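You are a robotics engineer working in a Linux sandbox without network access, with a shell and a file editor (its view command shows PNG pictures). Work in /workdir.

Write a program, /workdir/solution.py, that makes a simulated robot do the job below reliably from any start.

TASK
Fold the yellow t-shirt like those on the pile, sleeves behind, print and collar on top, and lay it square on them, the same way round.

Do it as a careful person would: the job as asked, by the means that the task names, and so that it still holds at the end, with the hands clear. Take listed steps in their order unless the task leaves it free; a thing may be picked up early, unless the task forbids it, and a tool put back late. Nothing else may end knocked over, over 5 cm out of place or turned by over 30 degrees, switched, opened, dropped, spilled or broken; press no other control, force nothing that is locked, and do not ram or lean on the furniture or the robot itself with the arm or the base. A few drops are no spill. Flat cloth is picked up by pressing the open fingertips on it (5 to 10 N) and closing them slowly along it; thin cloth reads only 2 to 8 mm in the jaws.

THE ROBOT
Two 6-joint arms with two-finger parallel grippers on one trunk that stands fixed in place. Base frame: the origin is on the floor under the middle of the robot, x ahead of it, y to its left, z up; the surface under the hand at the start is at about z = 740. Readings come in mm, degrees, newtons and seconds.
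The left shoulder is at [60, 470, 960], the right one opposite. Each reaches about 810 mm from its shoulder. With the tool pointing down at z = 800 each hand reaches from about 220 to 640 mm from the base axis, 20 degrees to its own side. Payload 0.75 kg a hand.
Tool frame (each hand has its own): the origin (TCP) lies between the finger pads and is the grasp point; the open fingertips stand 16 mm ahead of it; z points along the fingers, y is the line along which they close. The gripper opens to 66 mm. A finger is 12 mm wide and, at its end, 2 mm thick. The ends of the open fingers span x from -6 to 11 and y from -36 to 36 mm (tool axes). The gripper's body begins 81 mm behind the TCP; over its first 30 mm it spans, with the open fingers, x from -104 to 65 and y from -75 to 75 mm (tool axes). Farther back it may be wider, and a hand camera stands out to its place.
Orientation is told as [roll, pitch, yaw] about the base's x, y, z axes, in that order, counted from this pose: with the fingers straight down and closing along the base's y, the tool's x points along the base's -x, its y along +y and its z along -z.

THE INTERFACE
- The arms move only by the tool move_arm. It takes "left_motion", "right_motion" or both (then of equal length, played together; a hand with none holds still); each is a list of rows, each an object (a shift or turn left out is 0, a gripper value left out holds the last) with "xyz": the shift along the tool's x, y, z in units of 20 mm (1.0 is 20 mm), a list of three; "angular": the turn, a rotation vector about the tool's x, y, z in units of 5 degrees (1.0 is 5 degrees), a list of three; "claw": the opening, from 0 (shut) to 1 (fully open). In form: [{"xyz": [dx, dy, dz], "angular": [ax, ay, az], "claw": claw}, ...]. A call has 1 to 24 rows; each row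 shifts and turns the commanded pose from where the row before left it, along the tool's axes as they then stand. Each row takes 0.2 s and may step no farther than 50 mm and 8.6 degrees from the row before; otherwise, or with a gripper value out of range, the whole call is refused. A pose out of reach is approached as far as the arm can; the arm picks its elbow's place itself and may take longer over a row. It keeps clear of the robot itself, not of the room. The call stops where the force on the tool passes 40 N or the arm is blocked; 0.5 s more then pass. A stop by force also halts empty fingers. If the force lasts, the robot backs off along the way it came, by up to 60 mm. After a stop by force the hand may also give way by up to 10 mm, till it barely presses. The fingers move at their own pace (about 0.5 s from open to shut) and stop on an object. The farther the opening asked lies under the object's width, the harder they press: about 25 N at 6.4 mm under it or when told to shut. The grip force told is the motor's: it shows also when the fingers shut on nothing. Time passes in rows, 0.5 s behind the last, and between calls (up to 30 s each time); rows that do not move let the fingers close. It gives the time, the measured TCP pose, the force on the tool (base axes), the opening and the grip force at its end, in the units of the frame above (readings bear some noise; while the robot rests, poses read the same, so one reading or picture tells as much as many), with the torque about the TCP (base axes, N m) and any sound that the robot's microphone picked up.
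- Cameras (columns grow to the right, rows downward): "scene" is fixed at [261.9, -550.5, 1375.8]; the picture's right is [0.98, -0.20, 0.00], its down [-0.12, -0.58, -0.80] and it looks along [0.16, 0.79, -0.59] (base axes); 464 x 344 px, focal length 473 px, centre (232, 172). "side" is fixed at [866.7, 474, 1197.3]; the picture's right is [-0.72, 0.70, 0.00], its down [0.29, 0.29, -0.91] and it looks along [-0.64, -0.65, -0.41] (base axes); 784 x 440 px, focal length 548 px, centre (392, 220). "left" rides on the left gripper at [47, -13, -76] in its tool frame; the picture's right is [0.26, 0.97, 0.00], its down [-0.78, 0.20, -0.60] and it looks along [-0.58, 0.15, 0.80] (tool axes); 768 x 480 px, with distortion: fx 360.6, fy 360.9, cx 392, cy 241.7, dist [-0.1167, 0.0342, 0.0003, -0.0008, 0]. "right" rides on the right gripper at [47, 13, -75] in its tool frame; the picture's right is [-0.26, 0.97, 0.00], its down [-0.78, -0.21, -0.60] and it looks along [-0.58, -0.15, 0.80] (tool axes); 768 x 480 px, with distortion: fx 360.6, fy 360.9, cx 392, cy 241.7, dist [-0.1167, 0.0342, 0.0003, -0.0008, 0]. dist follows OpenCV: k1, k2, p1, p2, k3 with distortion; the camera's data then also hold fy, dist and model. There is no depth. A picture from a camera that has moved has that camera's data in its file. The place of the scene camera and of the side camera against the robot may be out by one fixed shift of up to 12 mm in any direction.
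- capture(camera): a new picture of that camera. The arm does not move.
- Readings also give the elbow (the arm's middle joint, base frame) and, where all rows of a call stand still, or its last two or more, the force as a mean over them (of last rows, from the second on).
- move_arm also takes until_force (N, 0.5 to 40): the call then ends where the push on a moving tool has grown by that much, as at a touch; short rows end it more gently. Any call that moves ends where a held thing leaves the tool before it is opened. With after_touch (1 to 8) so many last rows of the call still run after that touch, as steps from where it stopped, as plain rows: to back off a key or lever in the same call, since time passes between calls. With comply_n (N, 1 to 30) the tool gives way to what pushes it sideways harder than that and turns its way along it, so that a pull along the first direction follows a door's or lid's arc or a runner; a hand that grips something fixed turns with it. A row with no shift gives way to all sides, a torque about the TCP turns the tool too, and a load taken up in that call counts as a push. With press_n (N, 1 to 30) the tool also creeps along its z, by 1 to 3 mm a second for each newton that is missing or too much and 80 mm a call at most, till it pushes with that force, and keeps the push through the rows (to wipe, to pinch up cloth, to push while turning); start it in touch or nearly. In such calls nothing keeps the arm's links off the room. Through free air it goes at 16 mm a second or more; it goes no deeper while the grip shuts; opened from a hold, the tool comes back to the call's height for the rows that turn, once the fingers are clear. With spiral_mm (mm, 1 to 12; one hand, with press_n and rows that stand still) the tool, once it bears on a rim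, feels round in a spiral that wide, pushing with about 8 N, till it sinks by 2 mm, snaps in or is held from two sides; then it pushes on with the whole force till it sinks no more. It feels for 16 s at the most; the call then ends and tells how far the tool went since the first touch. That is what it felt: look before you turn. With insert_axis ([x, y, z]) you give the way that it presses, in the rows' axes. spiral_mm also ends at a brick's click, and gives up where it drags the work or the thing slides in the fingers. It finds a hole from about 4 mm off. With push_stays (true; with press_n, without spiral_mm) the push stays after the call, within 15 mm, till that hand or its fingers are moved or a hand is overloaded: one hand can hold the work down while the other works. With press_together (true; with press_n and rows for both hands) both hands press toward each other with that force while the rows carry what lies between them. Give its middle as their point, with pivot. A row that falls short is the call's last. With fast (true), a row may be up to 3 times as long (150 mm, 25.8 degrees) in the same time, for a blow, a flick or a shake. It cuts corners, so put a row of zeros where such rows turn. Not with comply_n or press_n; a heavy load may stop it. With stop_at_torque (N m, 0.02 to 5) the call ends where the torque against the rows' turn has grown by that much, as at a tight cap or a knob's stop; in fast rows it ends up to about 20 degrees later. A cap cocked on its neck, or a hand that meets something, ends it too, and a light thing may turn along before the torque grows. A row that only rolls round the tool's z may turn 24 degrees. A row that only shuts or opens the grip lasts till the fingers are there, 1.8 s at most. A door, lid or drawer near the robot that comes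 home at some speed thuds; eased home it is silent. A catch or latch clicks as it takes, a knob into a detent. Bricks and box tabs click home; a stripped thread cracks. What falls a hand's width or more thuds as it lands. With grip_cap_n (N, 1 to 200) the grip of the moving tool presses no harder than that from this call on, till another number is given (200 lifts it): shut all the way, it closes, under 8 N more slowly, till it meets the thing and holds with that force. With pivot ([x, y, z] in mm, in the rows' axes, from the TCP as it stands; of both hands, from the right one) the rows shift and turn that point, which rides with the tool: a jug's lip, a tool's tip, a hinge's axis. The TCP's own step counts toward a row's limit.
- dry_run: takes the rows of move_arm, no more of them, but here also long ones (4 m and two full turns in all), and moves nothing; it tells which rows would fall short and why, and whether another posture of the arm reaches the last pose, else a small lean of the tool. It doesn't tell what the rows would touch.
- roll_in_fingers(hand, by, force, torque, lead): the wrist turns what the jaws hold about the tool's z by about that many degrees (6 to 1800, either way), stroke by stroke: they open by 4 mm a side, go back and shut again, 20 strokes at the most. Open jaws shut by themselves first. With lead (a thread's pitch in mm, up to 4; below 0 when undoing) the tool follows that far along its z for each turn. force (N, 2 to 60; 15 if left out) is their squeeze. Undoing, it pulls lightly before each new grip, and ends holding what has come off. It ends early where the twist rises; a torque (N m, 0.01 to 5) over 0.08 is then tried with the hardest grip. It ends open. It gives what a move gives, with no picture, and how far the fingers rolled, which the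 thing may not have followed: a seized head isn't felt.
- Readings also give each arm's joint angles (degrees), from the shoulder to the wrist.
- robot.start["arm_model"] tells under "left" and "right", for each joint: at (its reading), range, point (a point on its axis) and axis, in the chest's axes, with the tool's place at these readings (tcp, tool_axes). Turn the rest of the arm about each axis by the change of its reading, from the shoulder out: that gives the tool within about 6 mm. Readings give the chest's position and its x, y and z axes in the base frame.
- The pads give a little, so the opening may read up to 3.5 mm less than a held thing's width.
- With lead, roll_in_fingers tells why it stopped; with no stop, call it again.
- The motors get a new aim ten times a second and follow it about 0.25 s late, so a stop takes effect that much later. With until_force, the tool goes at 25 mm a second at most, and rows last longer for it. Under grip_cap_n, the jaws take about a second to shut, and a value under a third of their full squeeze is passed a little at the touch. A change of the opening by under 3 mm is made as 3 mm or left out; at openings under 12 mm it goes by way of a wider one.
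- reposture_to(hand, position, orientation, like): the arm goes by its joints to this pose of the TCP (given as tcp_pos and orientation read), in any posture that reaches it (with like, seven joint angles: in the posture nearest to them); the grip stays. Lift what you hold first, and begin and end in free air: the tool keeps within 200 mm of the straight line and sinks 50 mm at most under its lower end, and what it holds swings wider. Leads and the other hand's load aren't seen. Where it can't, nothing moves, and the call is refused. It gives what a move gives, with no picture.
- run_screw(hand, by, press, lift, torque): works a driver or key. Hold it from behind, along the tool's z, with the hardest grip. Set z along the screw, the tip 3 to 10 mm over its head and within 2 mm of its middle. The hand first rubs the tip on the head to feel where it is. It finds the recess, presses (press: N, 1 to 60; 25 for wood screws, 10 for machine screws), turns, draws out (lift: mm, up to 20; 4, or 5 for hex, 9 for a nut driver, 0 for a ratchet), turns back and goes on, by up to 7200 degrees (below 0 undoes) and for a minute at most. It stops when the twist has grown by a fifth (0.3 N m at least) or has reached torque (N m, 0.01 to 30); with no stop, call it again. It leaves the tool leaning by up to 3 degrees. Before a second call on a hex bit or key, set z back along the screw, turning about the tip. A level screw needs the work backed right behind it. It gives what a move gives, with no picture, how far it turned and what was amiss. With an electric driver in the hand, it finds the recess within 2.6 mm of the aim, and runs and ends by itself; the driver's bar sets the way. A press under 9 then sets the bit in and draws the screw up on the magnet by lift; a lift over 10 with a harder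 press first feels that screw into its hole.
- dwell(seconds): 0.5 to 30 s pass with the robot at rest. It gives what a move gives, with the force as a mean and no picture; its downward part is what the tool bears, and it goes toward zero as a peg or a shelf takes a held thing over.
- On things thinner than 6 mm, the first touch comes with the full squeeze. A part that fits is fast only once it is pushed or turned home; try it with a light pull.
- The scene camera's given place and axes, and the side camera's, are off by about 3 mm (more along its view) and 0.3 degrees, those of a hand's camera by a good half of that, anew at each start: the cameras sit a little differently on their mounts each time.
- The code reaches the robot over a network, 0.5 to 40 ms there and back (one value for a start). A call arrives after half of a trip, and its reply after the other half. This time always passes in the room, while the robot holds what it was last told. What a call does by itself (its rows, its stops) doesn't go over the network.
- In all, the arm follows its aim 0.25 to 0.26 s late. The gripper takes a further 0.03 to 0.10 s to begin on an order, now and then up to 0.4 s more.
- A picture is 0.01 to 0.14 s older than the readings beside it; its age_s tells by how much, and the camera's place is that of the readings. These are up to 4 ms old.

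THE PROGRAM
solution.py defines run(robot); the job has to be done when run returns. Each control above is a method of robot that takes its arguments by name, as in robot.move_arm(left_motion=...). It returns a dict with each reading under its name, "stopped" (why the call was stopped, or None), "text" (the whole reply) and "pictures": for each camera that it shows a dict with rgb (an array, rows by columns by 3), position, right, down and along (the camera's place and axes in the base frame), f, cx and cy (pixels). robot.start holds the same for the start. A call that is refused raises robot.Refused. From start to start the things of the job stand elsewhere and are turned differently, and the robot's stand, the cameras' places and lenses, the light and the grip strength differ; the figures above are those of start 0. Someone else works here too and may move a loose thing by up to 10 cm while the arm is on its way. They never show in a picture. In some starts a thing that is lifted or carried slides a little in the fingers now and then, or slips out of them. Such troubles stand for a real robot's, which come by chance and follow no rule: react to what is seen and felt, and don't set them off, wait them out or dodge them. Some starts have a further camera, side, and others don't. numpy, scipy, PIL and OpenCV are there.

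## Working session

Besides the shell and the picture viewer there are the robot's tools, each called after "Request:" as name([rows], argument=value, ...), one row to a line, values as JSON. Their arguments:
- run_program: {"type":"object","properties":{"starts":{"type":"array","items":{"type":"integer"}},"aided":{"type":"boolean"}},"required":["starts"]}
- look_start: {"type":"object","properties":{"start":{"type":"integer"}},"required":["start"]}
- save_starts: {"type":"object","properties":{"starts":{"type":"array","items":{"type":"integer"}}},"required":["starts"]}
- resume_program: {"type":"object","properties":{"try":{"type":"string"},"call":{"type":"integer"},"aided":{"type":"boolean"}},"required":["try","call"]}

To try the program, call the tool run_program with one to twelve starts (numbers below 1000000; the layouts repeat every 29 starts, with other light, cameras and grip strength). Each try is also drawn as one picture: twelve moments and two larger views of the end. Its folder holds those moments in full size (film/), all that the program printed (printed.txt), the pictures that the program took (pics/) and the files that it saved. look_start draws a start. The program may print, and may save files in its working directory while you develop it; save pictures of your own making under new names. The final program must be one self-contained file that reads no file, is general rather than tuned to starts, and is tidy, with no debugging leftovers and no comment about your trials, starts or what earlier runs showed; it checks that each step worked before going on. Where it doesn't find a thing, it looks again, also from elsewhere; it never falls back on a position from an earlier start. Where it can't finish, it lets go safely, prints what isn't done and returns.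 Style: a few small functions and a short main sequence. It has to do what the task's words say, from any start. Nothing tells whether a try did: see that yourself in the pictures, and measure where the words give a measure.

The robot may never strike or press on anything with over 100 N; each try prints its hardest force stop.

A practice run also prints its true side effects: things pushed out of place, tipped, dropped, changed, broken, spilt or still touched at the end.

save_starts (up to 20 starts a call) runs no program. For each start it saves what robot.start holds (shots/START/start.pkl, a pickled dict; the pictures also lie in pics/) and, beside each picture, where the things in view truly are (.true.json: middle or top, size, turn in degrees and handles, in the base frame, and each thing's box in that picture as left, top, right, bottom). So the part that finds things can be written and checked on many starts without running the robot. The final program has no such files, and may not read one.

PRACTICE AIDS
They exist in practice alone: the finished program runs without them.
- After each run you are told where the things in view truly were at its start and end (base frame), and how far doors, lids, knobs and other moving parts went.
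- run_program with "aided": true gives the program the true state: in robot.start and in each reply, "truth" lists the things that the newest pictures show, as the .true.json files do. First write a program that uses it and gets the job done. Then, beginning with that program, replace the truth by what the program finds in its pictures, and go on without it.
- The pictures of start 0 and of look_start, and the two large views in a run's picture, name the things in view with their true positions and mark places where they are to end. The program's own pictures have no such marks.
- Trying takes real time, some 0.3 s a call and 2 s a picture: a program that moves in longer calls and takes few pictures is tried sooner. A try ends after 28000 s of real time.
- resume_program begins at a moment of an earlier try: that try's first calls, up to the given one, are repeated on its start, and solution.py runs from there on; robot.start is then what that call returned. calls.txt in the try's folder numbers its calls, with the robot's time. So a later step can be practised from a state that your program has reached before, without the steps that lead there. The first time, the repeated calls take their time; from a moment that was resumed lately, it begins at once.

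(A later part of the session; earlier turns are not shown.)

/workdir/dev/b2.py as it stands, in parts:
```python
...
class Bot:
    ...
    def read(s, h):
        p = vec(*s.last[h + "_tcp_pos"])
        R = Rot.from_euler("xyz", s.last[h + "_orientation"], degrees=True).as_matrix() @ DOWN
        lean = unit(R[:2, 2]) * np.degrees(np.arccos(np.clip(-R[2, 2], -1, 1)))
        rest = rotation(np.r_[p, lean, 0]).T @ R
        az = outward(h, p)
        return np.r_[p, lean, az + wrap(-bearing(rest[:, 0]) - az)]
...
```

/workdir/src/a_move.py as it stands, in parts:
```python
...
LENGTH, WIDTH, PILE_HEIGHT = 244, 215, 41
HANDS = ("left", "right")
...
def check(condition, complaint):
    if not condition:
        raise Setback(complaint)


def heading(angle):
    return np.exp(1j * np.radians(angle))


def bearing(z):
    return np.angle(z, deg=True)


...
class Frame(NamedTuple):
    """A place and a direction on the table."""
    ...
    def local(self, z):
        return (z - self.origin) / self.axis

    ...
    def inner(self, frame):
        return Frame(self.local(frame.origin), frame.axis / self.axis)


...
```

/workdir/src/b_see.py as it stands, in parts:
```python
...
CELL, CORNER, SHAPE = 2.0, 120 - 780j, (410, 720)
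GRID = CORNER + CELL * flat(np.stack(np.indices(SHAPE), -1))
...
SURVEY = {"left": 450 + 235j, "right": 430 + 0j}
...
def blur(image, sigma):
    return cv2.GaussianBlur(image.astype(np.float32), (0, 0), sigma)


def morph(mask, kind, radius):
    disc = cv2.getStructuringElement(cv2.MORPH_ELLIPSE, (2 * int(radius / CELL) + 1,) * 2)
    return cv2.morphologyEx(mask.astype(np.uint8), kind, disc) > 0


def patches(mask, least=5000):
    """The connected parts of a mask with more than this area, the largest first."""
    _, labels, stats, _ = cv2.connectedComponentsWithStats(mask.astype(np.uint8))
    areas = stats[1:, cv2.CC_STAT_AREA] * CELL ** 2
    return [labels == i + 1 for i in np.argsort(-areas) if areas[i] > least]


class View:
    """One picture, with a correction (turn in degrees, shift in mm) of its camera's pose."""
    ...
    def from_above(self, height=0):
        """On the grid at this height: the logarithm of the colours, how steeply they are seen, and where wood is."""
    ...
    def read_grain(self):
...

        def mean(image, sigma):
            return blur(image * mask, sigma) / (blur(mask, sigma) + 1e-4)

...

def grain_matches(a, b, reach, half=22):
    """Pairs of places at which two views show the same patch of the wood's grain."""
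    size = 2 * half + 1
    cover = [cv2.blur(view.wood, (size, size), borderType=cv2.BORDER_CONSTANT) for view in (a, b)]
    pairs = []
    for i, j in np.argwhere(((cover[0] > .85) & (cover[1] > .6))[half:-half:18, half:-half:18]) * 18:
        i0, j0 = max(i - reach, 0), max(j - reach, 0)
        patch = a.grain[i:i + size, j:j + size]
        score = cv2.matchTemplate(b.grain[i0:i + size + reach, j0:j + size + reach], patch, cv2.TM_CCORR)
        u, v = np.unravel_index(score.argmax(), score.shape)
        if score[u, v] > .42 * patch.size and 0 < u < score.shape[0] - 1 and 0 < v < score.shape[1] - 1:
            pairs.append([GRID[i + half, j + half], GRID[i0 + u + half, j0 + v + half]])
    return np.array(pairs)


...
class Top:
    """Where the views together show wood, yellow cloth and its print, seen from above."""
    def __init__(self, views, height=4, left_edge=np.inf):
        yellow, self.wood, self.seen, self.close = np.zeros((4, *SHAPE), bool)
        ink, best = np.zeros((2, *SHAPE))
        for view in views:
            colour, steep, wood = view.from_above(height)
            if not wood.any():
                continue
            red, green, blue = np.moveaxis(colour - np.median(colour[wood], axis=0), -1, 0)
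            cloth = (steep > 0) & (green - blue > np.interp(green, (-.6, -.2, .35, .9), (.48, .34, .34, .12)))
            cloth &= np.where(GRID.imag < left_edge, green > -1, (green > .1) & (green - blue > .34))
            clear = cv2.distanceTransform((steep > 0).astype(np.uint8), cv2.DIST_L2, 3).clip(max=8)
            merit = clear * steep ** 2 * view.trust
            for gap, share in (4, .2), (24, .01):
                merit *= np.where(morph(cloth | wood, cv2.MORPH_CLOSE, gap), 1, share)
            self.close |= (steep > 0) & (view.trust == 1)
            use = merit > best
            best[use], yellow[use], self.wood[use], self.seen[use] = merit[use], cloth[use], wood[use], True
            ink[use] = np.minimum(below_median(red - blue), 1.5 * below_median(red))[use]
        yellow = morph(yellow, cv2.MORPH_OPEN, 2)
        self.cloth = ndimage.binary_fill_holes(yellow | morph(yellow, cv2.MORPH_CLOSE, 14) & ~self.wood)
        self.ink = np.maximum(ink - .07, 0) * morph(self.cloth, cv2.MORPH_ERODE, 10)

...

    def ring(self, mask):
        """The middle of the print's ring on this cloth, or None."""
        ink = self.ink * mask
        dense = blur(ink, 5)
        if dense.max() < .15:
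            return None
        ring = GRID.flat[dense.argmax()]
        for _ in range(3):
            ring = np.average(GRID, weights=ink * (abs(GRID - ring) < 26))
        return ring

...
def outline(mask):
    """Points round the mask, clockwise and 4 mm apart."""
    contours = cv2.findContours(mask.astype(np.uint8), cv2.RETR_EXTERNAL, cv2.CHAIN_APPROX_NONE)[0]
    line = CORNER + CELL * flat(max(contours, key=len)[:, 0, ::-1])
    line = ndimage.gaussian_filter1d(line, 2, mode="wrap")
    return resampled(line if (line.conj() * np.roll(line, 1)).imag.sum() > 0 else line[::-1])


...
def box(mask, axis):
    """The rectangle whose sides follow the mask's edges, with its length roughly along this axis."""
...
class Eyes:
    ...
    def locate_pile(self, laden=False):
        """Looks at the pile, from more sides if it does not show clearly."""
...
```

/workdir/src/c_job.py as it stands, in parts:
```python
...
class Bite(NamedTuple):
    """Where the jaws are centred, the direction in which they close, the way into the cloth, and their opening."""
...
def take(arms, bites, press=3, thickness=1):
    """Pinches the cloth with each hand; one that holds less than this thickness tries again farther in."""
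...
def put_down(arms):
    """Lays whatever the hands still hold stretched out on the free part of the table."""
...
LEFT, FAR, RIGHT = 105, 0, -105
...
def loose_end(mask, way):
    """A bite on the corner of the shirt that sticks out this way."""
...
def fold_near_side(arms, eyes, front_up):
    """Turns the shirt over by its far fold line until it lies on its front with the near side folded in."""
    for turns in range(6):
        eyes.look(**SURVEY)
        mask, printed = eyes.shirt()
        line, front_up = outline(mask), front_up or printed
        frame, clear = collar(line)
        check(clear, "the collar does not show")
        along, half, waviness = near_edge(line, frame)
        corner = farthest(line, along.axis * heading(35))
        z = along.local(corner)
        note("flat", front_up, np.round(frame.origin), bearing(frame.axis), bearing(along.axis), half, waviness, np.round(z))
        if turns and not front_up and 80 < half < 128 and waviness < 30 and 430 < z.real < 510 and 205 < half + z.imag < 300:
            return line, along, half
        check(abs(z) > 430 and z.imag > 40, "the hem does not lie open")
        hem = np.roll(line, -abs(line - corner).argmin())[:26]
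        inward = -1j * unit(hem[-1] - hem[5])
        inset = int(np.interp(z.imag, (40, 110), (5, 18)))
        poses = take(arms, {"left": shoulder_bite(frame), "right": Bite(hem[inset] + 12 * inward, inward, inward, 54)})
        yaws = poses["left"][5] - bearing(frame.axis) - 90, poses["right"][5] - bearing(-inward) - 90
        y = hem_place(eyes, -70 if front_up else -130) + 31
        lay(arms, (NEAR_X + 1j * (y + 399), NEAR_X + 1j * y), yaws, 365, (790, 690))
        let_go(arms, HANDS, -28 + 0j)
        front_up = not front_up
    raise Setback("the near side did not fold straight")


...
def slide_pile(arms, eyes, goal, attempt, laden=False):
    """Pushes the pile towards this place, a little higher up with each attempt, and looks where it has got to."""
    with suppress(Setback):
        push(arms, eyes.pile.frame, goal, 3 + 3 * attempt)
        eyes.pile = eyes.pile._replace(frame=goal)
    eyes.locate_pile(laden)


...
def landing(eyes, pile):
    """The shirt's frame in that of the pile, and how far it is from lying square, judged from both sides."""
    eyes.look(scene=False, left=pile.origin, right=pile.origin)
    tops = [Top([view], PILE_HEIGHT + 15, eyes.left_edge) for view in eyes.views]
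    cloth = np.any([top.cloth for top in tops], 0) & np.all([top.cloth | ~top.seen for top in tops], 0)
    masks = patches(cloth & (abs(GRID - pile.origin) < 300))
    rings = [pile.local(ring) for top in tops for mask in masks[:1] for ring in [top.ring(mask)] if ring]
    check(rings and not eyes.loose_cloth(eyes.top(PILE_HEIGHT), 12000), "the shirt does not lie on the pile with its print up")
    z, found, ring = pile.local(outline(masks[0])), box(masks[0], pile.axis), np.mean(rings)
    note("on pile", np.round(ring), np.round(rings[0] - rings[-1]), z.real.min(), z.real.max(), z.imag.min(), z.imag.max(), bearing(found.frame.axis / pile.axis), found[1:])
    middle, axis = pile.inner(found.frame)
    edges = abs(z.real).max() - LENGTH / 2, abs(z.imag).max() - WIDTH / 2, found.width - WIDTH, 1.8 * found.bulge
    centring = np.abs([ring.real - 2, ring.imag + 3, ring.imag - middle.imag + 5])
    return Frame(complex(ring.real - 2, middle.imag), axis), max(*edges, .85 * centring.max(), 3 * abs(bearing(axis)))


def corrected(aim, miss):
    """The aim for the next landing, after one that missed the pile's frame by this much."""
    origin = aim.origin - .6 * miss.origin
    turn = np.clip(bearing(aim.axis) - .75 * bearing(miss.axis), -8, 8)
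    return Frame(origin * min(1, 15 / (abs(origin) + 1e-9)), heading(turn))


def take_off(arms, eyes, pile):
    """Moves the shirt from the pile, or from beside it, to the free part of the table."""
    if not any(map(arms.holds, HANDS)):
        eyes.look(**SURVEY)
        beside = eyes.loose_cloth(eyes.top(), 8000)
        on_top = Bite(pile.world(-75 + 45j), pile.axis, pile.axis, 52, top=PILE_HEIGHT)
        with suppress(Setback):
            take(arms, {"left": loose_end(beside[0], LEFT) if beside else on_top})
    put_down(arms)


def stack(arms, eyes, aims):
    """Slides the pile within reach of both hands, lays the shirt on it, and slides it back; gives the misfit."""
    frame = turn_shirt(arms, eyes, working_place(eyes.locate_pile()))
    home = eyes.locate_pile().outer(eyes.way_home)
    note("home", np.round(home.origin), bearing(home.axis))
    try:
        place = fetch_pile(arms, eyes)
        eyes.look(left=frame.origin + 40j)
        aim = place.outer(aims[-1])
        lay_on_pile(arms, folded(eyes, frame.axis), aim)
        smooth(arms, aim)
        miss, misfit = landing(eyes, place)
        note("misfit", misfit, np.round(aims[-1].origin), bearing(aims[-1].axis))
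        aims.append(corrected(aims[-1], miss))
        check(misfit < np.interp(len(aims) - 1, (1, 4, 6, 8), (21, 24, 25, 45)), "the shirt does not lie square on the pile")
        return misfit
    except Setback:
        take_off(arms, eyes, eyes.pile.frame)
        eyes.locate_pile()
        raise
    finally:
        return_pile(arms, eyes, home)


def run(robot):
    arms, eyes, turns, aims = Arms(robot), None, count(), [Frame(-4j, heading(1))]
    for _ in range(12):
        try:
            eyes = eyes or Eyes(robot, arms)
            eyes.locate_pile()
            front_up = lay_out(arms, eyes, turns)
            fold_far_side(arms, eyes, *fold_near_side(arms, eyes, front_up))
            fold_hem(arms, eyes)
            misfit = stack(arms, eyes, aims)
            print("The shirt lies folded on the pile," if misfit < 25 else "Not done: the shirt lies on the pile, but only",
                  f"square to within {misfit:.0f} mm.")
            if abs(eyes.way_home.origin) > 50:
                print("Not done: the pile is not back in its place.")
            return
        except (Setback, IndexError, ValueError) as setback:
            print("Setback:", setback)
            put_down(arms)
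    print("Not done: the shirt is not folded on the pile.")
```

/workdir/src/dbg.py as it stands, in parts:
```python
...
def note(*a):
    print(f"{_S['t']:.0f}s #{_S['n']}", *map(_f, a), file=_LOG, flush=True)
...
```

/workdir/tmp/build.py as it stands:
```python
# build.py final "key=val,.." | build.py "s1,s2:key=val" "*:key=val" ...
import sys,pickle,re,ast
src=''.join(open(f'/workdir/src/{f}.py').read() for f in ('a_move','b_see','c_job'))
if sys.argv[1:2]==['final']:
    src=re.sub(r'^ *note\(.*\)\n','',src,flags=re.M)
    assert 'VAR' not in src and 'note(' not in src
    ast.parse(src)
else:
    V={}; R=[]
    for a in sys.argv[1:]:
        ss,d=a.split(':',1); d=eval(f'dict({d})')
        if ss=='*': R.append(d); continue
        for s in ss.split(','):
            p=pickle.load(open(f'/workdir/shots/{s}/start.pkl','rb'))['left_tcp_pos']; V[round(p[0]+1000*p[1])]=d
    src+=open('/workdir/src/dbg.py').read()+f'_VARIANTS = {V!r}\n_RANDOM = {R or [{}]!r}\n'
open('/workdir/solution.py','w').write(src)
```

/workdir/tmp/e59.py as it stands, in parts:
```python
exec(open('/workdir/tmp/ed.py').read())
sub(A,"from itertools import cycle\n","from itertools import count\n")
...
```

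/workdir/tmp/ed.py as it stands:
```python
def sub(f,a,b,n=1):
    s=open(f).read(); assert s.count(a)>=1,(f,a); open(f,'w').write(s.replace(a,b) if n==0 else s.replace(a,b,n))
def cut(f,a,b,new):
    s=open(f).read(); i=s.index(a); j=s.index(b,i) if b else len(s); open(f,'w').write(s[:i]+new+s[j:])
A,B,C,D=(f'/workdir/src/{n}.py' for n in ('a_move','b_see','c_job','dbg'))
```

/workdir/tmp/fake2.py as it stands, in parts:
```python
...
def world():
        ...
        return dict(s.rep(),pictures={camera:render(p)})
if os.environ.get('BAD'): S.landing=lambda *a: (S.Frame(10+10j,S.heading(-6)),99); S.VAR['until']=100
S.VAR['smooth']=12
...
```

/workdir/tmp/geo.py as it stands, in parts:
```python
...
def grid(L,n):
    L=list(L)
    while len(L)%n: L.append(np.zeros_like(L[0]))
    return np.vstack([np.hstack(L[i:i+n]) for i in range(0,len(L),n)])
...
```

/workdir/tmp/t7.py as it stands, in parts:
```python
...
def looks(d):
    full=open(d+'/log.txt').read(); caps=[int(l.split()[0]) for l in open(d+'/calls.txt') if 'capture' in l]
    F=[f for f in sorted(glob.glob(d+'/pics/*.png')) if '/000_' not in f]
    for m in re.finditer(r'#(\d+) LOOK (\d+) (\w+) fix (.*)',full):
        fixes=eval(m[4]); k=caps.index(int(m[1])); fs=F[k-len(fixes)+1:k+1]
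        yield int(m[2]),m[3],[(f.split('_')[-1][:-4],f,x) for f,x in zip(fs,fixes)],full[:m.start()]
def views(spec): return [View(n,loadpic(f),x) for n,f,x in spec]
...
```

View /workdir/tmp/a.png

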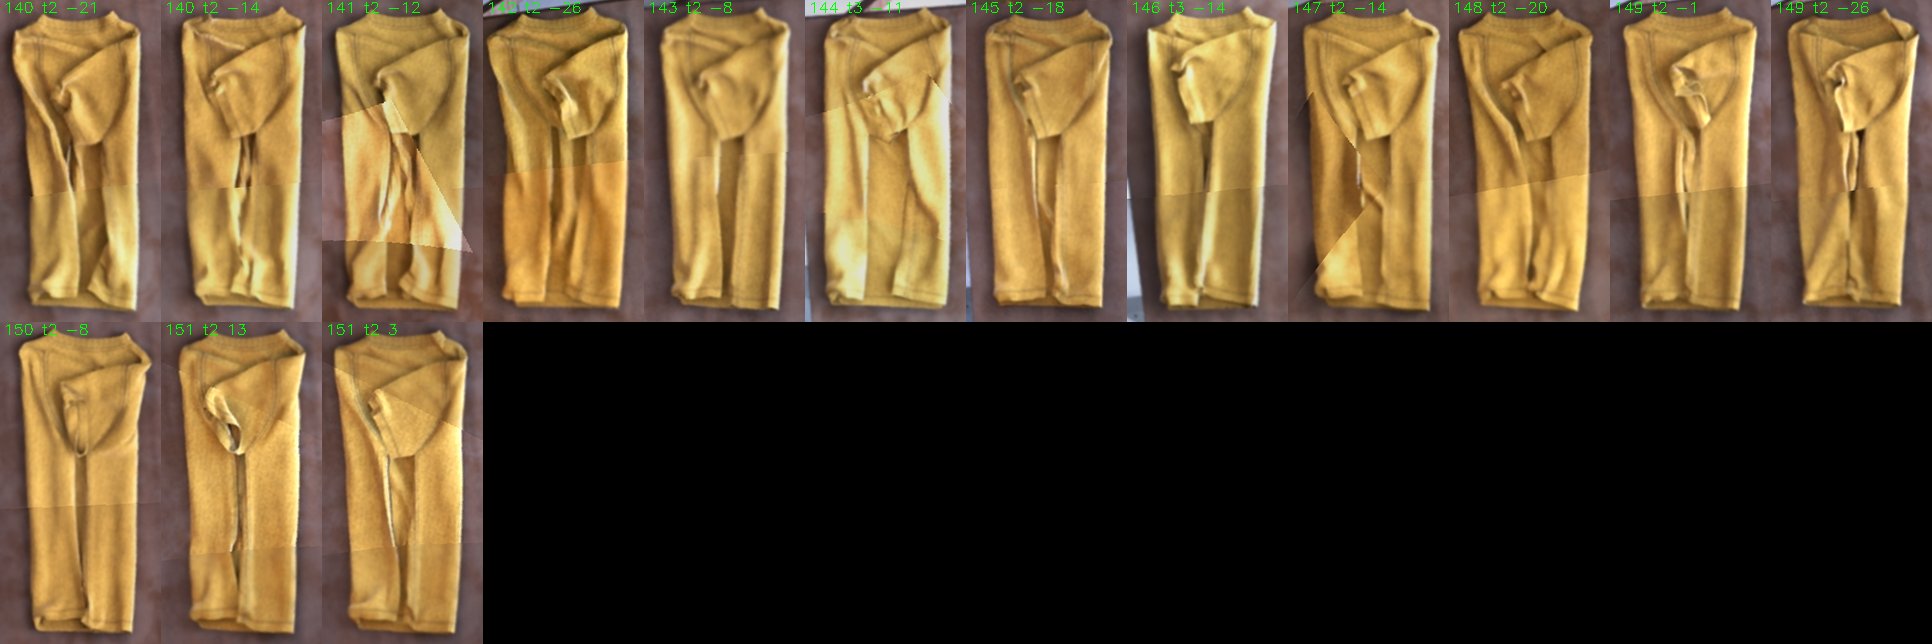

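```bash
cd /workdir; cat tmp/t7.py; cat > tmp/wr.py <<'EOF'
import sys; sys.path.insert(0,'/workdir/tmp'); from t7 import *
import pickle
R=[]
for r in sys.argv[1:]:
  for d in sorted(glob.glob(f'runs/{r}_*')):
    full=open(d+'/log.txt').read(); last=None
    for k,step,spec,pre in looks(d):
        if step not in('misfit','landing'): continue
        c=re.findall(r'clear \w+ \(([^)]*)\) (\S+)',pre)[-1]; pile=Frame(complex(c[0]),heading(float(c[1])))
        V=views(spec); fl=re.findall(r' flat (\w+) \S+ (\S+) (\S+) (\S+) (\S+)',pre)[-1]; st=re.findall(r'strip \S+ \S+ \((\S+) (\S+) (\S+)\) (\S+) (\S+)',pre)[-1]; b=re.findall(r'bundle \((\S+)\) (\S+) \((\S+) (\S+) (\S+)\)',pre)[-1]
        key=(d,pre.count('STEP lay_on_pile'))
        if R and R[-1][0]==key: R.pop()
        R.append((key,pile.origin,pile.axis,[(v.picture,v.fix) for v in V],[float(x) for x in (*fl[1:],*st,*b[2:])]))
pickle.dump(R,open('tmp/land.pkl','wb')); print(len(R))
EOF
python3 tmp/wr.py 057 058 059
```

```text
import sys,glob,re,numpy as np,cv2
sys.path.insert(0,'/workdir/tmp'); from geo import *
ns={}; exec(open('/workdir/src/a_move.py').read()+open('/workdir/src/b_see.py').read(),ns); globals().update({k:v for k,v in ns.items() if not k.startswith('__')})
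def looks(d):
    full=open(d+'/log.txt').read(); caps=[int(l.split()[0]) for l in open(d+'/calls.txt') if 'capture' in l]
    F=[f for f in sorted(glob.glob(d+'/pics/*.png')) if '/000_' not in f]
    for m in re.finditer(r'#(\d+) LOOK (\d+) (\w+) fix (.*)',full):
        fixes=eval(m[4]); k=caps.index(int(m[1])); fs=F[k-len(fixes)+1:k+1]
        yield int(m[2]),m[3],[(f.split('_')[-1][:-4],f,x) for f,x in zip(fs,fixes)],full[:m.start()]
def views(spec): return [View(n,loadpic(f),x) for n,f,x in spec]
if __name__=='__main__':
  import pickle; out=[]
  for d in sorted(glob.glob('runs/055_*'))+sorted(glob.glob('runs/053_*')):
    for k,step,spec,pre in looks(d):
        if step in('lay_out','spread') and len(spec)==3 and k>5:
            t=Top(views(spec),4,float(re.findall(r'left edge (\S+)',pre+'left edge 9999')[0])); c=re.findall(r'clear \w+ \(([^)]*)\) (\S+)',pre)[-1]; z=Frame(complex(c[0]),heading(float(c[1]))).local(GRID)
            P=patches(t.cloth&((abs(z.real)>148)|(abs(z.imag)>133))&(z.imag>-107)&(GRID.real<790),12000)
            if P: out.append((f'{d[5:8]}:{d.split("start")[1]}:{k}',P[0],cv2.imread(glob.glob(f'{d}/top{k:02d}*')[0])))
  pickle.dump(out,open('tmp/heaps.pkl','wb')); print(len(out))
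41
```

```bash
cd /workdir; cat > tmp/wr2.py <<'EOF'
import sys; sys.path.insert(0,'/workdir/tmp'); from t7 import *
import pickle
R=pickle.load(open('tmp/land.pkl','rb')); O=[]
for key,o,a,VV,feat in R:
    pile=Frame(o,a); V=[View(n,p,f) for n,(p,f) in zip(('left','right'),VV)]
    tops=[Top([v],PILE_HEIGHT+15,9999) for v in V]
    cloth=np.any([t.cloth for t in tops],0)&np.all([t.cloth|~t.seen for t in tops],0)
    masks=patches(cloth&(abs(GRID-pile.origin)<300))
    rings=[pile.local(r) for t in tops for r in [t.ring(masks[0])] if r]
    z,found,ring=pile.local(outline(masks[0])),box(masks[0],pile.axis),np.mean(rings)
    middle,axis=pile.inner(found.frame)
    Z=pile.local(GRID)-ring; face=(Z.real>-95)&(Z.real<35)&(abs(Z.imag-(middle.imag-ring.imag))<72)
    W=[]
    for v,t in zip(V,tops):
        c,steep,_=v.from_above(PILE_HEIGHT+15)
        m=(face&(steep>0)&~morph(t.ink>0,cv2.MORPH_DILATE,2)).astype('f4')
        mean=lambda im,s: blur(im*m,s)/(blur(m,s)+1e-4)
        lum=c[...,:2].mean(-1); d=mean(lum,2)-mean(lum,10)
        W.append(100*np.sqrt((d[m>0]**2).mean()) if m.sum()>500 else np.nan)
    terms=[abs(z.real).max()-122,abs(z.imag).max()-107.5,found.width-215,np.ptp(z.imag)-215,np.ptp(z.real)-244,found.bulge,ring.real-2,ring.imag+3,ring.imag-middle.imag+5,bearing(axis)]
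    mis=max(*terms[:3],1.8*terms[5],.85*np.abs(terms[6:9]).max(),3*abs(terms[9]))
    c,_,_=V[1].from_above(PILE_HEIGHT+13); im=np.exp(c)-3; sc=.8; i,j=np.indices((int(290*sc),int(280*sc))); zz=(pile.world((145-i/sc)+1j*(140-j/sc))-CORNER)/2
    q=cv2.remap(im,zz.imag.astype('f4'),zz.real.astype('f4'),cv2.INTER_CUBIC)[...,::-1]; q=np.clip(q*(215/np.percentile(q[...,2],90)),0,255).astype('u1').copy()
    name=key[0].split('start')[1]+'abcd'[key[1]-1]
    cv2.putText(q,f"{name} m{mis:.0f} w{W[0]:.1f} {W[1]:.1f}",(3,12),0,.45,(0,255,0)); O.append((np.nanmean(W),mis,name,terms,feat,q))
for w,mis,name,terms,feat,q in sorted(O,key=lambda o:o[1]): print(name,'m%3.0f w%4.1f'%(mis,w),'|',' '.join('%4.0f'%t for t in terms),'| skew %3.0f half %4.0f wav %3.0f | strip %4.0f %4.0f %3.0f %4.0f %4.0f | bun %4.0f %4.0f %3.0f'%(feat[0]-feat[1],*feat[2:]))
cv2.imwrite('tmp/a.png',grid([o[-1] for o in sorted(O,key=lambda o:o[0])],9))
EOF
python3 tmp/wr2.py
```

```text
141a m  7 w 5.0 |    2    7    1    5    2    4    3   -4   -6    1 | skew  -5 half  113 wav   7 | strip  473  197  12  177  213 | bun  233  212   9
150a m  9 w 4.2 |    9   -0  -14   -9    5    4    5    0   -4   -2 | skew  -6 half  109 wav   5 | strip  476  182  21  162  201 | bun  237  200  14
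110a m 10 w 8.0 |    8    3  -10   -3   -2    5    3    9   12   -2 | skew  -6 half  121 wav   4 | strip  472  190   6  177  194 | bun  251  210   6
105a m 10 w 6.5 |    5    6   -4    6   -5    6  -11  -12  -11    1 | skew  -2 half   88 wav   6 | strip  466  180  10  170  192 | bun  226  198  16
107a m 11 w 6.7 |    2    9   11   17    1    5  -10   -9   -9   -1 | skew  -4 half  103 wav   5 | strip  472  194  11  171  204 | bun  238  207  10
144a m 11 w 3.8 |   11    2   -5    3    6    5    5   -7   -3    2 | skew   1 half   99 wav   9 | strip  467  198  10  192  201 | bun  231  209   8
113a m 11 w 7.6 |    6    9   -1    4   -1    3  -13   -4   -6    1 | skew  -4 half  101 wav  11 | strip  470  180  21  168  201 | bun  239  203   5
151b m 13 w 3.3 |   13    2   -0    3    7    4  -11    5    6   -1 | skew  -8 half  115 wav   7 | strip  479  192  16  174  211 | bun  242  211   6
102a m 13 w 4.1 |    6    8   -8    3   -1    6  -16   -9  -12    2 | skew  -9 half  111 wav   5 | strip  474  192  14  166  206 | bun  232  208   6
117a m 14 w 4.5 |   12    6    0    3   21    6    7   -8  -11   -5 | skew  -4 half  112 wav   7 | strip  478  196   9  171  212 | bun  240  215   7
145a m 14 w 3.8 |    7   10   -3    4   -1    7  -17   -6  -11    3 | skew  -3 half  104 wav   2 | strip  466  191   8  174  200 | bun  242  201  15
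140b m 14 w 7.2 |   10    1  -13   -8    2    4  -13  -17   -8   -0 | skew  -2 half  104 wav   8 | strip  465  187  12  158  194 | bun  223  197   6
111b m 15 w 3.5 |    1   12   13   18    1    5   -6  -17  -14   -2 | skew   2 half   97 wav   4 | strip  463  199  11  174  214 | bun  233  215  10
114a m 15 w 8.7 |   15   13    5   10    5    3  -17   -2   -6    4 | skew  -3 half  116 wav  12 | strip  468  198   8  190  198 | bun  232  205  20
112a m 15 w 4.1 |    8    2   -8    1    3    9   -9   -7   -3   -1 | skew  -4 half  110 wav   7 | strip  477  192   9  173  204 | bun  245  204   8
143a m 17 w 5.6 |   13   -1  -17   -3    8    2  -10   -5   -3    6 | skew  -5 half  104 wav   5 | strip  474  190  11  172  202 | bun  231  205  11
103a m 17 w 7.1 |    4   12   10   16    0    6   -3  -20  -13    0 | skew   1 half   98 wav   6 | strip  468  202  10  183  211 | bun  233  214  11
126a m 17 w 5.1 |   12    6    4    6    8    9   -2   -7   -4   -3 | skew  -2 half  106 wav   7 | strip  471  196  17  174  214 | bun  244  213   6
115a m 17 w 6.8 |   17    8    5   14   18    7    0    3    3    0 | skew  -2 half  100 wav  18 | strip  476  196  20  181  219 | bun  238  232   6
148a m 17 w 3.6 |    8   17   13   22   10    6    2  -11  -11    2 | skew  -8 half  103 wav   8 | strip  466  188  22  166  210 | bun  232  204   8
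106a m 18 w 3.4 |   11    3   -9   -4   -3    3   21   -0   -4   -1 | skew  -6 half  107 wav   4 | strip  477  188  10  162  203 | bun  234  203   8
111a m 19 w 3.6 |    7   11   14   20    4    4  -18  -22  -19    2 | skew  -2 half  105 wav   3 | strip  472  199  10  188  212 | bun  232  215  15
109a m 19 w 5.1 |    7   19   10   16    1    4  -11  -12   -2   -1 | skew  -3 half  107 wav   6 | strip  468  195   8  182  201 | bun  243  210   9
108a m 19 w 3.5 |   10   15   16   23    8    8   16   17   22    2 | skew  -4 half  100 wav   7 | strip  474  192  15  175  206 | bun  240  231   6
142a m 19 w 5.4 |   -0   19   14   24   -6    7    1  -15  -17    1 | skew  -1 half   96 wav  24 | strip  466  202  24  192  225 | bun  243  221  10
146a m 19 w10.2 |   19    7   -3   -0   10    6  -18   -4  -10   -3 | skew   1 half  100 wav   8 | strip  472  178  15  150  198 | bun  229  203  12
100a m 19 w 8.5 |   14   18    6   21    8   11  -19    1   -4   -2 | skew  -4 half   98 wav   4 | strip  472  186   9  169  196 | bun  228  202   8
119a m 19 w 5.7 |    1   19    8   14    2    6   -1    1   -8    3 | skew -13 half  123 wav  11 | strip  472  189   8  174  201 | bun  251  206  18
147a m 19 w 5.3 |    4   14   19   23    3    5   -2  -14  -14   -4 | skew  -7 half  113 wav   8 | strip  472  197  13  184  209 | bun  238  216   8
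127a m 20 w 6.4 |   10    2  -14  -11    1    2  -24   -6  -11    0 | skew  -4 half   98 wav   8 | strip  461  188  20  168  209 | bun  231  206  20
118b m 20 w 5.6 |    3   19   11   18    0    5   -0  -18  -24    1 | skew  -3 half  108 wav   5 | strip  462  196  14  174  214 | bun  242  207   6
116a m 21 w 4.5 |    5   21   15   24    6    7    4   -0   -2    2 | skew  -4 half  114 wav   4 | strip  474  198   8  182  207 | bun  235  218   6
140a m 21 w 7.1 |   21   11   -7   -3   14    3  -22   -5  -16   -0 | skew  -7 half  102 wav  20 | strip  462  180  22  171  205 | bun  223  210   6
149b m 21 w 7.9 |   11   12    6   19    8   11  -10  -25  -20   -3 | skew  -5 half  100 wav   7 | strip  465  183  13  158  204 | bun  235  201  10
151a m 21 w 3.5 |    7   14   -6   11    8    7   16   25   25    5 | skew  -5 half  108 wav   7 | strip  479  183  11  167  197 | bun  240  210   5
101a m 22 w 4.9 |   12   16    9   15    7    4  -17  -17  -26   -1 | skew  -8 half  102 wav  10 | strip  464  193  19  171  215 | bun  240  213  15
120a m 24 w 4.5 |    9   11    6   12   14    5    1   -4   -4   -8 | skew  -5 half  108 wav   5 | strip  475  190  12  165  207 | bun  235  207   5
149a m 26 w 5.1 |   13    8   -1    6   26    7   -2   -3   -3   -9 | skew  -6 half  103 wav   6 | strip  474  185  17  162  207 | bun  240  207  16
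118a m 28 w 6.1 |   10   17    2    7   19    8   10  -19  -33   -4 | skew  -8 half  110 wav  12 | strip  467  192  18  170  216 | bun  241  216   3
120c m 28 w 4.6 |   17    4    3    7   24    7    5    8    4   -9 | skew  -7 half  109 wav  12 | strip  475  187  15  168  206 | bun  230  211   7
120b m 30 w 4.2 |    7   24   12   25   15    4    3  -19  -13  -10 | skew  -5 half  111 wav   5 | strip  460  199  15  170  219 | bun  228  216   6
```

View /workdir/tmp/a.png

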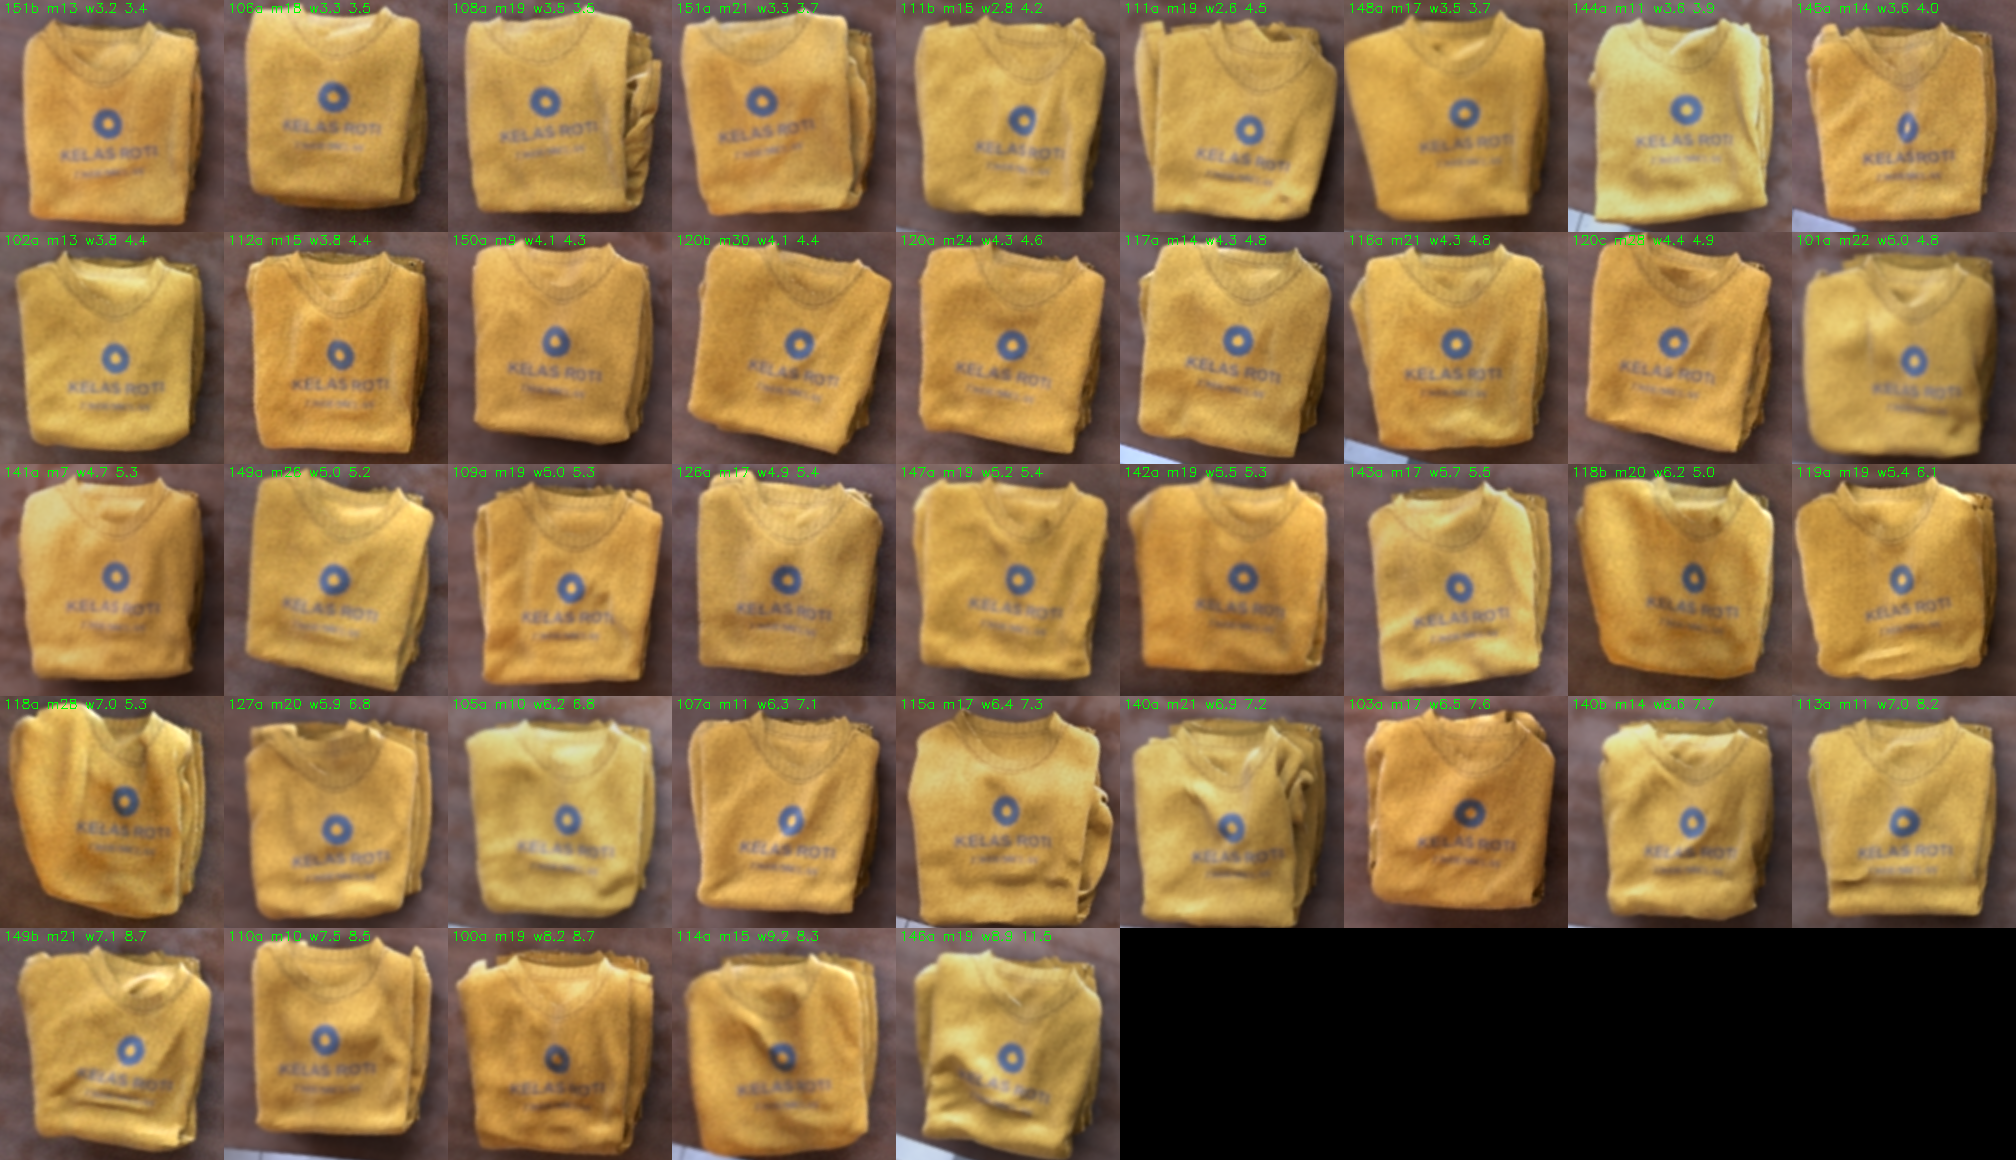

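```bash
cd /workdir; for s in 140 142 144 146; do echo == $s; grep -B7 -A4 "!! stopped" runs/059_start$s/log.txt | cut -c1-170; done
```

```text
== 140
274s #155   . left 13 [ 400.  370. 1040.   31.   -9.  -16.] err [-3. -0. -3.] F [ 6. -3.  1.] w 2.8
275s #156   . right 1 [ 520. -215. 1270.   39.   22.  189.] err [-3. -1. -1.] F [-4. -2. -3.] w 66.1
275s #157 LOOK 21 spread fix [[1.19, -0.15, 2.4, 0.42, 1.39, 0.21]]
275s #157 tail 60.0
279s #158   . right 6 [418.  76. 849.   0.  23.  90.] err [-5. -3.  4.] F [ -9. -11.  -1.] w 51.8
280s #159   . right 2 [418.  76. 787.   0.  23.  90.] err [-2.  2. 10.] F [1. 3. 3.] w 51.8
281s #160   . right 3 [420.  74. 746.   1.  24.  90.] err [-2.  3. 15.] F [-3. -6. 10.] w 52.6
282s #161 !! stopped in row 1 (right hand): the force on the tool passed its limit at 40 N (the readings are from after the stop); the commanded pose is now the measured 
283s #162   . right 1 [412.  80. 764.  -1.  24.  91.] err [ 0.  1. -1.] F [6. 9. 0.] w 3.1
284s #163   . right 1 [412.  80. 764.  -1.  24.  91.] err [ 0.  1. -1.] F [ 6.  8. -0.] w 3.1
289s #164   . left 20 [ 660.  309. 1085.   32.   -4.  -90.] err [-7. -8. -5.] F [-6.  1. -2.] w 2.5
289s #164   . right 20 [ 660. -163. 1085.   43.   15.   90.] err [-5. -1.  3.] F [-2. -1.  2.] w 3.1
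== 142
223s #121 LOOK 15 landing fix [[-0.67, 0.17, -0.61, 2.06, -5.55, -6.42], [2.36, -1.18, 0.38, -2.96, -1.8, 0.19]]
223s #121 on pile (3-19j) (-1-7j) -116.5 121.7 -112.9 126.0 1.0 (234.5 228.7 7.4)
223s #121 misfit 18.5 (-0-4j) 1.0
223s #121 STEP return_pile
223s #121 return (62+288j) -13.4
223s #121 STEP slide_pile
228s #122   . right 12 [370.  -8. 861.   2. -12. -85.] err [ 2. -4. -1.] F [ -8. -13.  -1.] w 66.0
230s #123 !! stopped in row 7 (right hand): the force on the tool passed its limit at 40 N (the readings are from after the stop); the commanded pose is now the measured 
231s #124   . right 4 [361.  12. 890.   5.  -7. -84.] err [ -0.  -3. -16.] F [ 2.  4. -4.] w 66.0
234s #125   . left 12 [ 540.  450. 1270.   36.   -2. -162.] err [  2.   4. -17.] F [11.  0. 10.] w 65.4
234s #125   . right 12 [ 480. -369. 1270.   35.    8.  174.] err [-1. -4. -6.] F [-7. -2. -7.] w 66.0
234s #126 LOOK 16 slide_pile fix [[2.82, -1.12, 1.62, -2.63, -1.22, -0.21]]
== 144
208s #112   . right 6 [ 520. -215. 1270.   39.   22.  189.] err [0. 2. 2.] F [-8. -3. -8.] w 66.0
208s #115 LOOK 14 lay_out fix [[1.65, -3.01, 2.14, 2.32, -0.29, -0.15], [2.15, 0.63, 1.24, -0.42, 0.04, 2.26], [-0.17, 0.23, -0.07, -1.85, 2.21, -6.26]]
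208s #115 cuff 7.4 (339-131j) 123160.0
208s #115 STEP spread
212s #116   . left 9 [ 328. -152.  849.  -12.  -41. -106.] err [-4.  6.  2.] F [-6. 10.  1.] w 52.0
213s #117   . left 2 [ 328. -152.  787.  -12.  -41. -106.] err [-2.  3.  3.] F [-7. 10.  3.] w 52.0
214s #118   . left 3 [ 330. -155.  754.  -10.  -43. -106.] err [ 2. -1. 14.] F [-1.  6.  7.] w 52.5
215s #119 !! stopped in row 1 (left hand): the force on the tool passed its limit at 40 N (the readings are from after the stop); the commanded pose is now the measured o
216s #120   . left 1 [ 337. -156.  769.   -9.  -44. -106.] err [-1.  0. -2.] F [  7. -11.  -2.] w 42.0
217s #121   . left 1 [ 337. -156.  769.   -9.  -44. -106.] err [-2.  0. -4.] F [  7. -10.   0.] w 4.2
218s #122   . right 1 [ 520. -215. 1270.   39.   22.  189.] err [0. 2. 6.] F [-1. -1. -1.] w 66.0
222s #123   . left 20 [ 380.  -20. 1370.   43.  -66.  -57.] err [ 4. -2. -8.] F [ 6. -9.  7.] w 4.0
== 146
104s #56   . right 7 [535. -72. 847.   7.   6.  42.] err [-0. -0.  1.] F [ 0. -0.  1.] w 40.1
104s #57   . left 2 [639. 241. 787.   4. -18. -78.] err [ 0. -1.  1.] F [-8.  3.  1.] w 40.0
104s #57   . right 2 [535. -72. 785.   6.   5.  42.] err [1. 2. 5.] F [3. 3. 0.] w 40.1
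106s #58   . left 3 [638. 242. 755.   4. -18. -78.] err [ 1. -3.  5.] F [-5.  2.  5.] w 40.0
106s #58   . right 3 [534. -74. 749.   6.   5.  42.] err [ 3.  5. 14.] F [0. 0. 7.] w 40.1
108s #59   . left 1 [638. 242. 755.   4. -18. -78.] err [ 1. -5.  5.] F [ 5. -1.  6.] w 2.3
108s #59   . right 1 [534. -74. 749.   6.   5.  42.] err [ 1.  8. 13.] F [-4. -2.  7.] w 2.2
110s #60 !! stopped in row 7 (right hand): the force on the tool passed its limit at 40 N (the readings are from after the stop); the commanded pose is now the measured o
110s #60 SETBACK fold_far_side stopped in row 7 (right hand): the force on the tool passed its limit at 40 N (the readings are from after the stop); the commanded pose is
110s #60 STEP put_down
110s #61   . right 1 [483. -57. 798.  15.  -3.  58.] err [ 0. -0. -0.] F [ -8. -10.   2.] w 50.4
112s #62   . right 4 [483. -57. 893.  15.  -3.  58.] err [ -1.  -2. -17.] F [-1. -1. -4.] w 50.4
```

```bash
cd /workdir; for f in a_move b_see c_job; do cp src/$f.py tmp/${f}_v7.py; done; cat > tmp/e60.py <<'EOF'
exec(open('/workdir/tmp/ed.py').read())
sub(B,'''def morph(mask''','''def mean_over(mask, image, sigma):
    return blur(image * mask, sigma) / (blur(mask, sigma) + 1e-4)


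def morph(mask''')
cut(B,'''
        def mean(image, sigma):''','''

def grain_matches''','''        bands = [mean_over(mask, c, 1.5) - mean_over(mask, c, 7) for c in (colour[..., 0] - colour[..., 2], colour.mean(-1))]
        self.grain = np.dstack([band * mask / (np.sqrt(mean_over(mask, band ** 2, 14)) + 1e-3) for band in bands])
''')
sub(B,"ink, best = np.zeros((2, *SHAPE))","ink, best, self.shade = np.zeros((3, *SHAPE))")
sub(B,'''            ink[use] = np.minimum(''','''            self.shade[use] = (red + green)[use] / 2
            ink[use] = np.minimum(''')
sub(B,'''    def ring(self, mask):''','''    def creases(self, mask):
        """By how many percent the shading varies over the unprinted cloth in this mask."""
        mask = mask & self.seen & ~morph(self.ink > 0, cv2.MORPH_DILATE, 2)
        return 100 * (mean_over(mask, self.shade, 2) - mean_over(mask, self.shade, 10))[mask].std() if mask.any() else 0

    def ring(self, mask):''')
sub(C,"waviness < 30 and","waviness < 12 + 4 * turns and")
sub(C,'''"""The shirt's frame in that of the pile, and how far it is from lying square, judged from both sides."""''','''"""The shirt's frame in that of the pile, how far it is from lying square, and its creases, judged from both sides."""''')
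cut(C,"    edges = abs(z.real).max()","def corrected",'''    edges = abs(z.real).max() - LENGTH / 2, abs(z.imag).max() - WIDTH / 2, .85 * (np.ptp(z.imag) - WIDTH), 1.8 * found.bulge
    centring = np.abs([ring.real - 2, ring.imag + 5, ring.imag - middle.imag + 6])
    face = pile.local(GRID) - complex(ring.real - 30, middle.imag)
    creases = np.mean([top.creases((abs(face.real) < 65) & (abs(face.imag) < 72)) for top in tops])
    return Frame(complex(ring.real - 2, middle.imag), axis), max(*edges, .85 * centring.max(), 3 * abs(bearing(axis))), creases


''')
cut(C,"def take_off(arms","def stack(",'''def take_off(arms, eyes, pile):
    """Moves the shirt from the pile, or from beside it, to the free part of the table."""
    for spot in -75 + 45j, -40 + 20j, -60 - 30j:
        if not any(map(arms.holds, HANDS)):
            eyes.look(**SURVEY)
            beside = eyes.loose_cloth(eyes.top(), 8000)
            on_top = Bite(pile.world(spot), pile.axis, pile.axis, 52, top=PILE_HEIGHT)
            with suppress(Setback):
                take(arms, {"left": loose_end(beside[0], LEFT) if beside else on_top})
        put_down(arms)
        eyes.look(**SURVEY)
        if eyes.loose_cloth(eyes.top(), 20000):
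            return


''')
cut(C,"        miss, misfit = landing(","        return misfit",'''        miss, misfit, creases = landing(eyes, place)
        note("misfit", misfit, creases, np.round(aims[-1].origin), bearing(aims[-1].axis))
        tolerance = np.interp(len(aims), (1, 5, 7), (18, 25, 45))
        aims.append(corrected(aims[-1], miss))
        check(misfit < tolerance, f"the shirt lies {misfit:.0f} mm out of square on the pile")
        check(2.4 * creases < tolerance, "the shirt lies creased on the pile")
''')
sub(C,"[Frame(-4j, heading(1))]","[Frame(4 - 5j, heading(1))]")
sub(C,"for _ in range(12):\n        try","for _ in range(14):\n        try")
sub(C,"min(1, 15 / (abs(origin)","min(1, 18 / (abs(origin)")
sub(C,'''        eyes.pile = eyes.pile._replace(frame=goal)
    eyes.locate_pile(laden)''','''        eyes.pile = eyes.pile._replace(frame=goal)
    with suppress(Setback):
        eyes.locate_pile(laden)''')
EOF
python3 tmp/e60.py; sed -i "s/S.heading(-6)),99)/S.heading(-6)),99,3)/" tmp/fake2.py; python3 tmp/build.py "*:until=700"; python3 tmp/fake2.py 24 583-320j 12 | tail -3; grep '!!\|CRASH\|SETB\|misfit' tmp/f/log.txt; BAD=1 timeout 100 python3 tmp/fake2.py 24 583-320j 12 | tail -3; grep 'CRASH\|SETB\|misfit\|take_off' tmp/f/log.txt
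cat > tmp/wr3.py <<'EOF'
import sys; sys.path.insert(0,'/workdir/tmp'); import pickle,numpy as np
ns={'note':lambda *a:None}; exec(''.join(open(f'/workdir/src/{f}.py').read() for f in('a_move','b_see','c_job')),ns)
class E:
    left_edge=9999
    def look(s,**k): pass
    def loose_cloth(s,*a): return []
    def top(s,*a): pass
for key,o,a,VV,feat in pickle.load(open('tmp/land.pkl','rb')):
    e=E(); e.views=[ns['View'](n,p,f) for n,(p,f) in zip(('left','right'),VV)]
    f,m,c=ns['landing'](e,ns['Frame'](o,a)); print(key[0][-3:]+'abc'[key[1]-1],'%.0f/%.1f'%(m,c),end='  ')
EOF
python3 tmp/wr3.py
```

```text
The shirt lies folded on the pile, square to within 11 mm.
144s #110   !! pile right [463.2  47.4 766.    6.3  38.   71.6] 782.2
144s #110   !! pile right [463.2  47.4 755.4   6.3  38.   71.6] 771.6
145s #111   !! pile right [463.2  47.4 755.4   6.3  38.   71.6] 771.6
162s #124 misfit 11.2 2.4 (4-5j) 1.0
160s #121 misfit 99 3 (4-5j) 1.0
160s #121 STEP take_off
173s #132 LOOK 15 take_off fix [[-0.0, -0.02, 0.0, 0.22, -0.31, 0.07], [0.01, 0.04, -0.01, -0.09, 0.34, 0.3], [0.01, -0.0, -0.0, 0.08, -0.26, -0.53]]
173s #136 LOOK 16 take_off fix [[-0.0, -0.02, 0.0, 0.22, -0.31, 0.07], [0.01, 0.04, -0.01, -0.09, 0.34, 0.3], [0.01, -0.0, -0.0, 0.08, -0.26, -0.53]]
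189s #149 LOOK 17 take_off fix [[-0.0, -0.02, 0.0, 0.22, -0.31, 0.07], [0.01, 0.04, -0.01, -0.09, 0.34, 0.3], [0.01, -0.0, -0.0, 0.08, -0.26, -0.53]]
190s #153 LOOK 18 take_off fix [[-0.0, -0.02, 0.0, 0.22, -0.31, 0.07], [0.01, 0.04, -0.01, -0.09, 0.34, 0.3], [0.01, -0.0, -0.0, 0.08, -0.26, -0.53]]
192s #159 LOOK 19 take_off fix [[-0.0, -0.02, 0.0, 0.22, -0.31, 0.07], [0.01, 0.04, -0.01, -0.09, 0.34, 0.3], [0.01, -0.0, -0.0, 0.08, -0.26, -0.53]]
204s #166 SETBACK stack the shirt lies 99 mm out of square on the pile
346s #272 misfit 99 3 (-2-11j) 5.5
346s #272 STEP take_off
359s #283 LOOK 35 take_off fix [[-0.0, -0.02, 0.0, 0.22, -0.3, 0.07], [0.01, 0.04, -0.01, -0.15, 0.36, 0.32], [0.01, -0.0, -0.0, 0.08, -0.26, -0.53]]
360s #287 LOOK 36 take_off fix [[-0.0, -0.02, 0.0, 0.22, -0.3, 0.07], [0.01, 0.04, -0.01, -0.15, 0.36, 0.32], [0.01, -0.0, -0.0, 0.08, -0.26, -0.53]]
376s #300 LOOK 37 take_off fix [[-0.0, -0.02, 0.0, 0.22, -0.3, 0.07], [0.01, 0.04, -0.01, -0.15, 0.36, 0.32], [0.01, -0.0, -0.0, 0.08, -0.26, -0.53]]
100a 19/8.5  101a 21/4.9  102a 13/4.1  103a 15/7.1  105a 10/6.5  106a 18/3.4  107a 15/6.7  108a 20/3.5  109a 19/5.1  110a 11/8.0  111a 17/3.6  111b 15/3.5  112a 15/4.1  113a 11/7.6  114a 15/8.7  115a 17/6.8  116a 21/4.5  117a 14/4.5  118a 27/6.1  118b 19/5.6  119a 19/5.7  120a 24/4.5  120b 30/4.2  120c 28/4.6  126a 17/5.1  127a 20/6.4  140a 21/7.1  140b 13/7.2  141a 7/5.0  142a 21/5.4  143a 17/5.6  144a 11/3.8  145a 14/3.8  146a 19/10.2  147a 20/5.3  148a 18/3.6  149a 26/5.1  149b 20/7.9  150a 9/4.2  151a 23/3.5  151b 13/3.3  
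```

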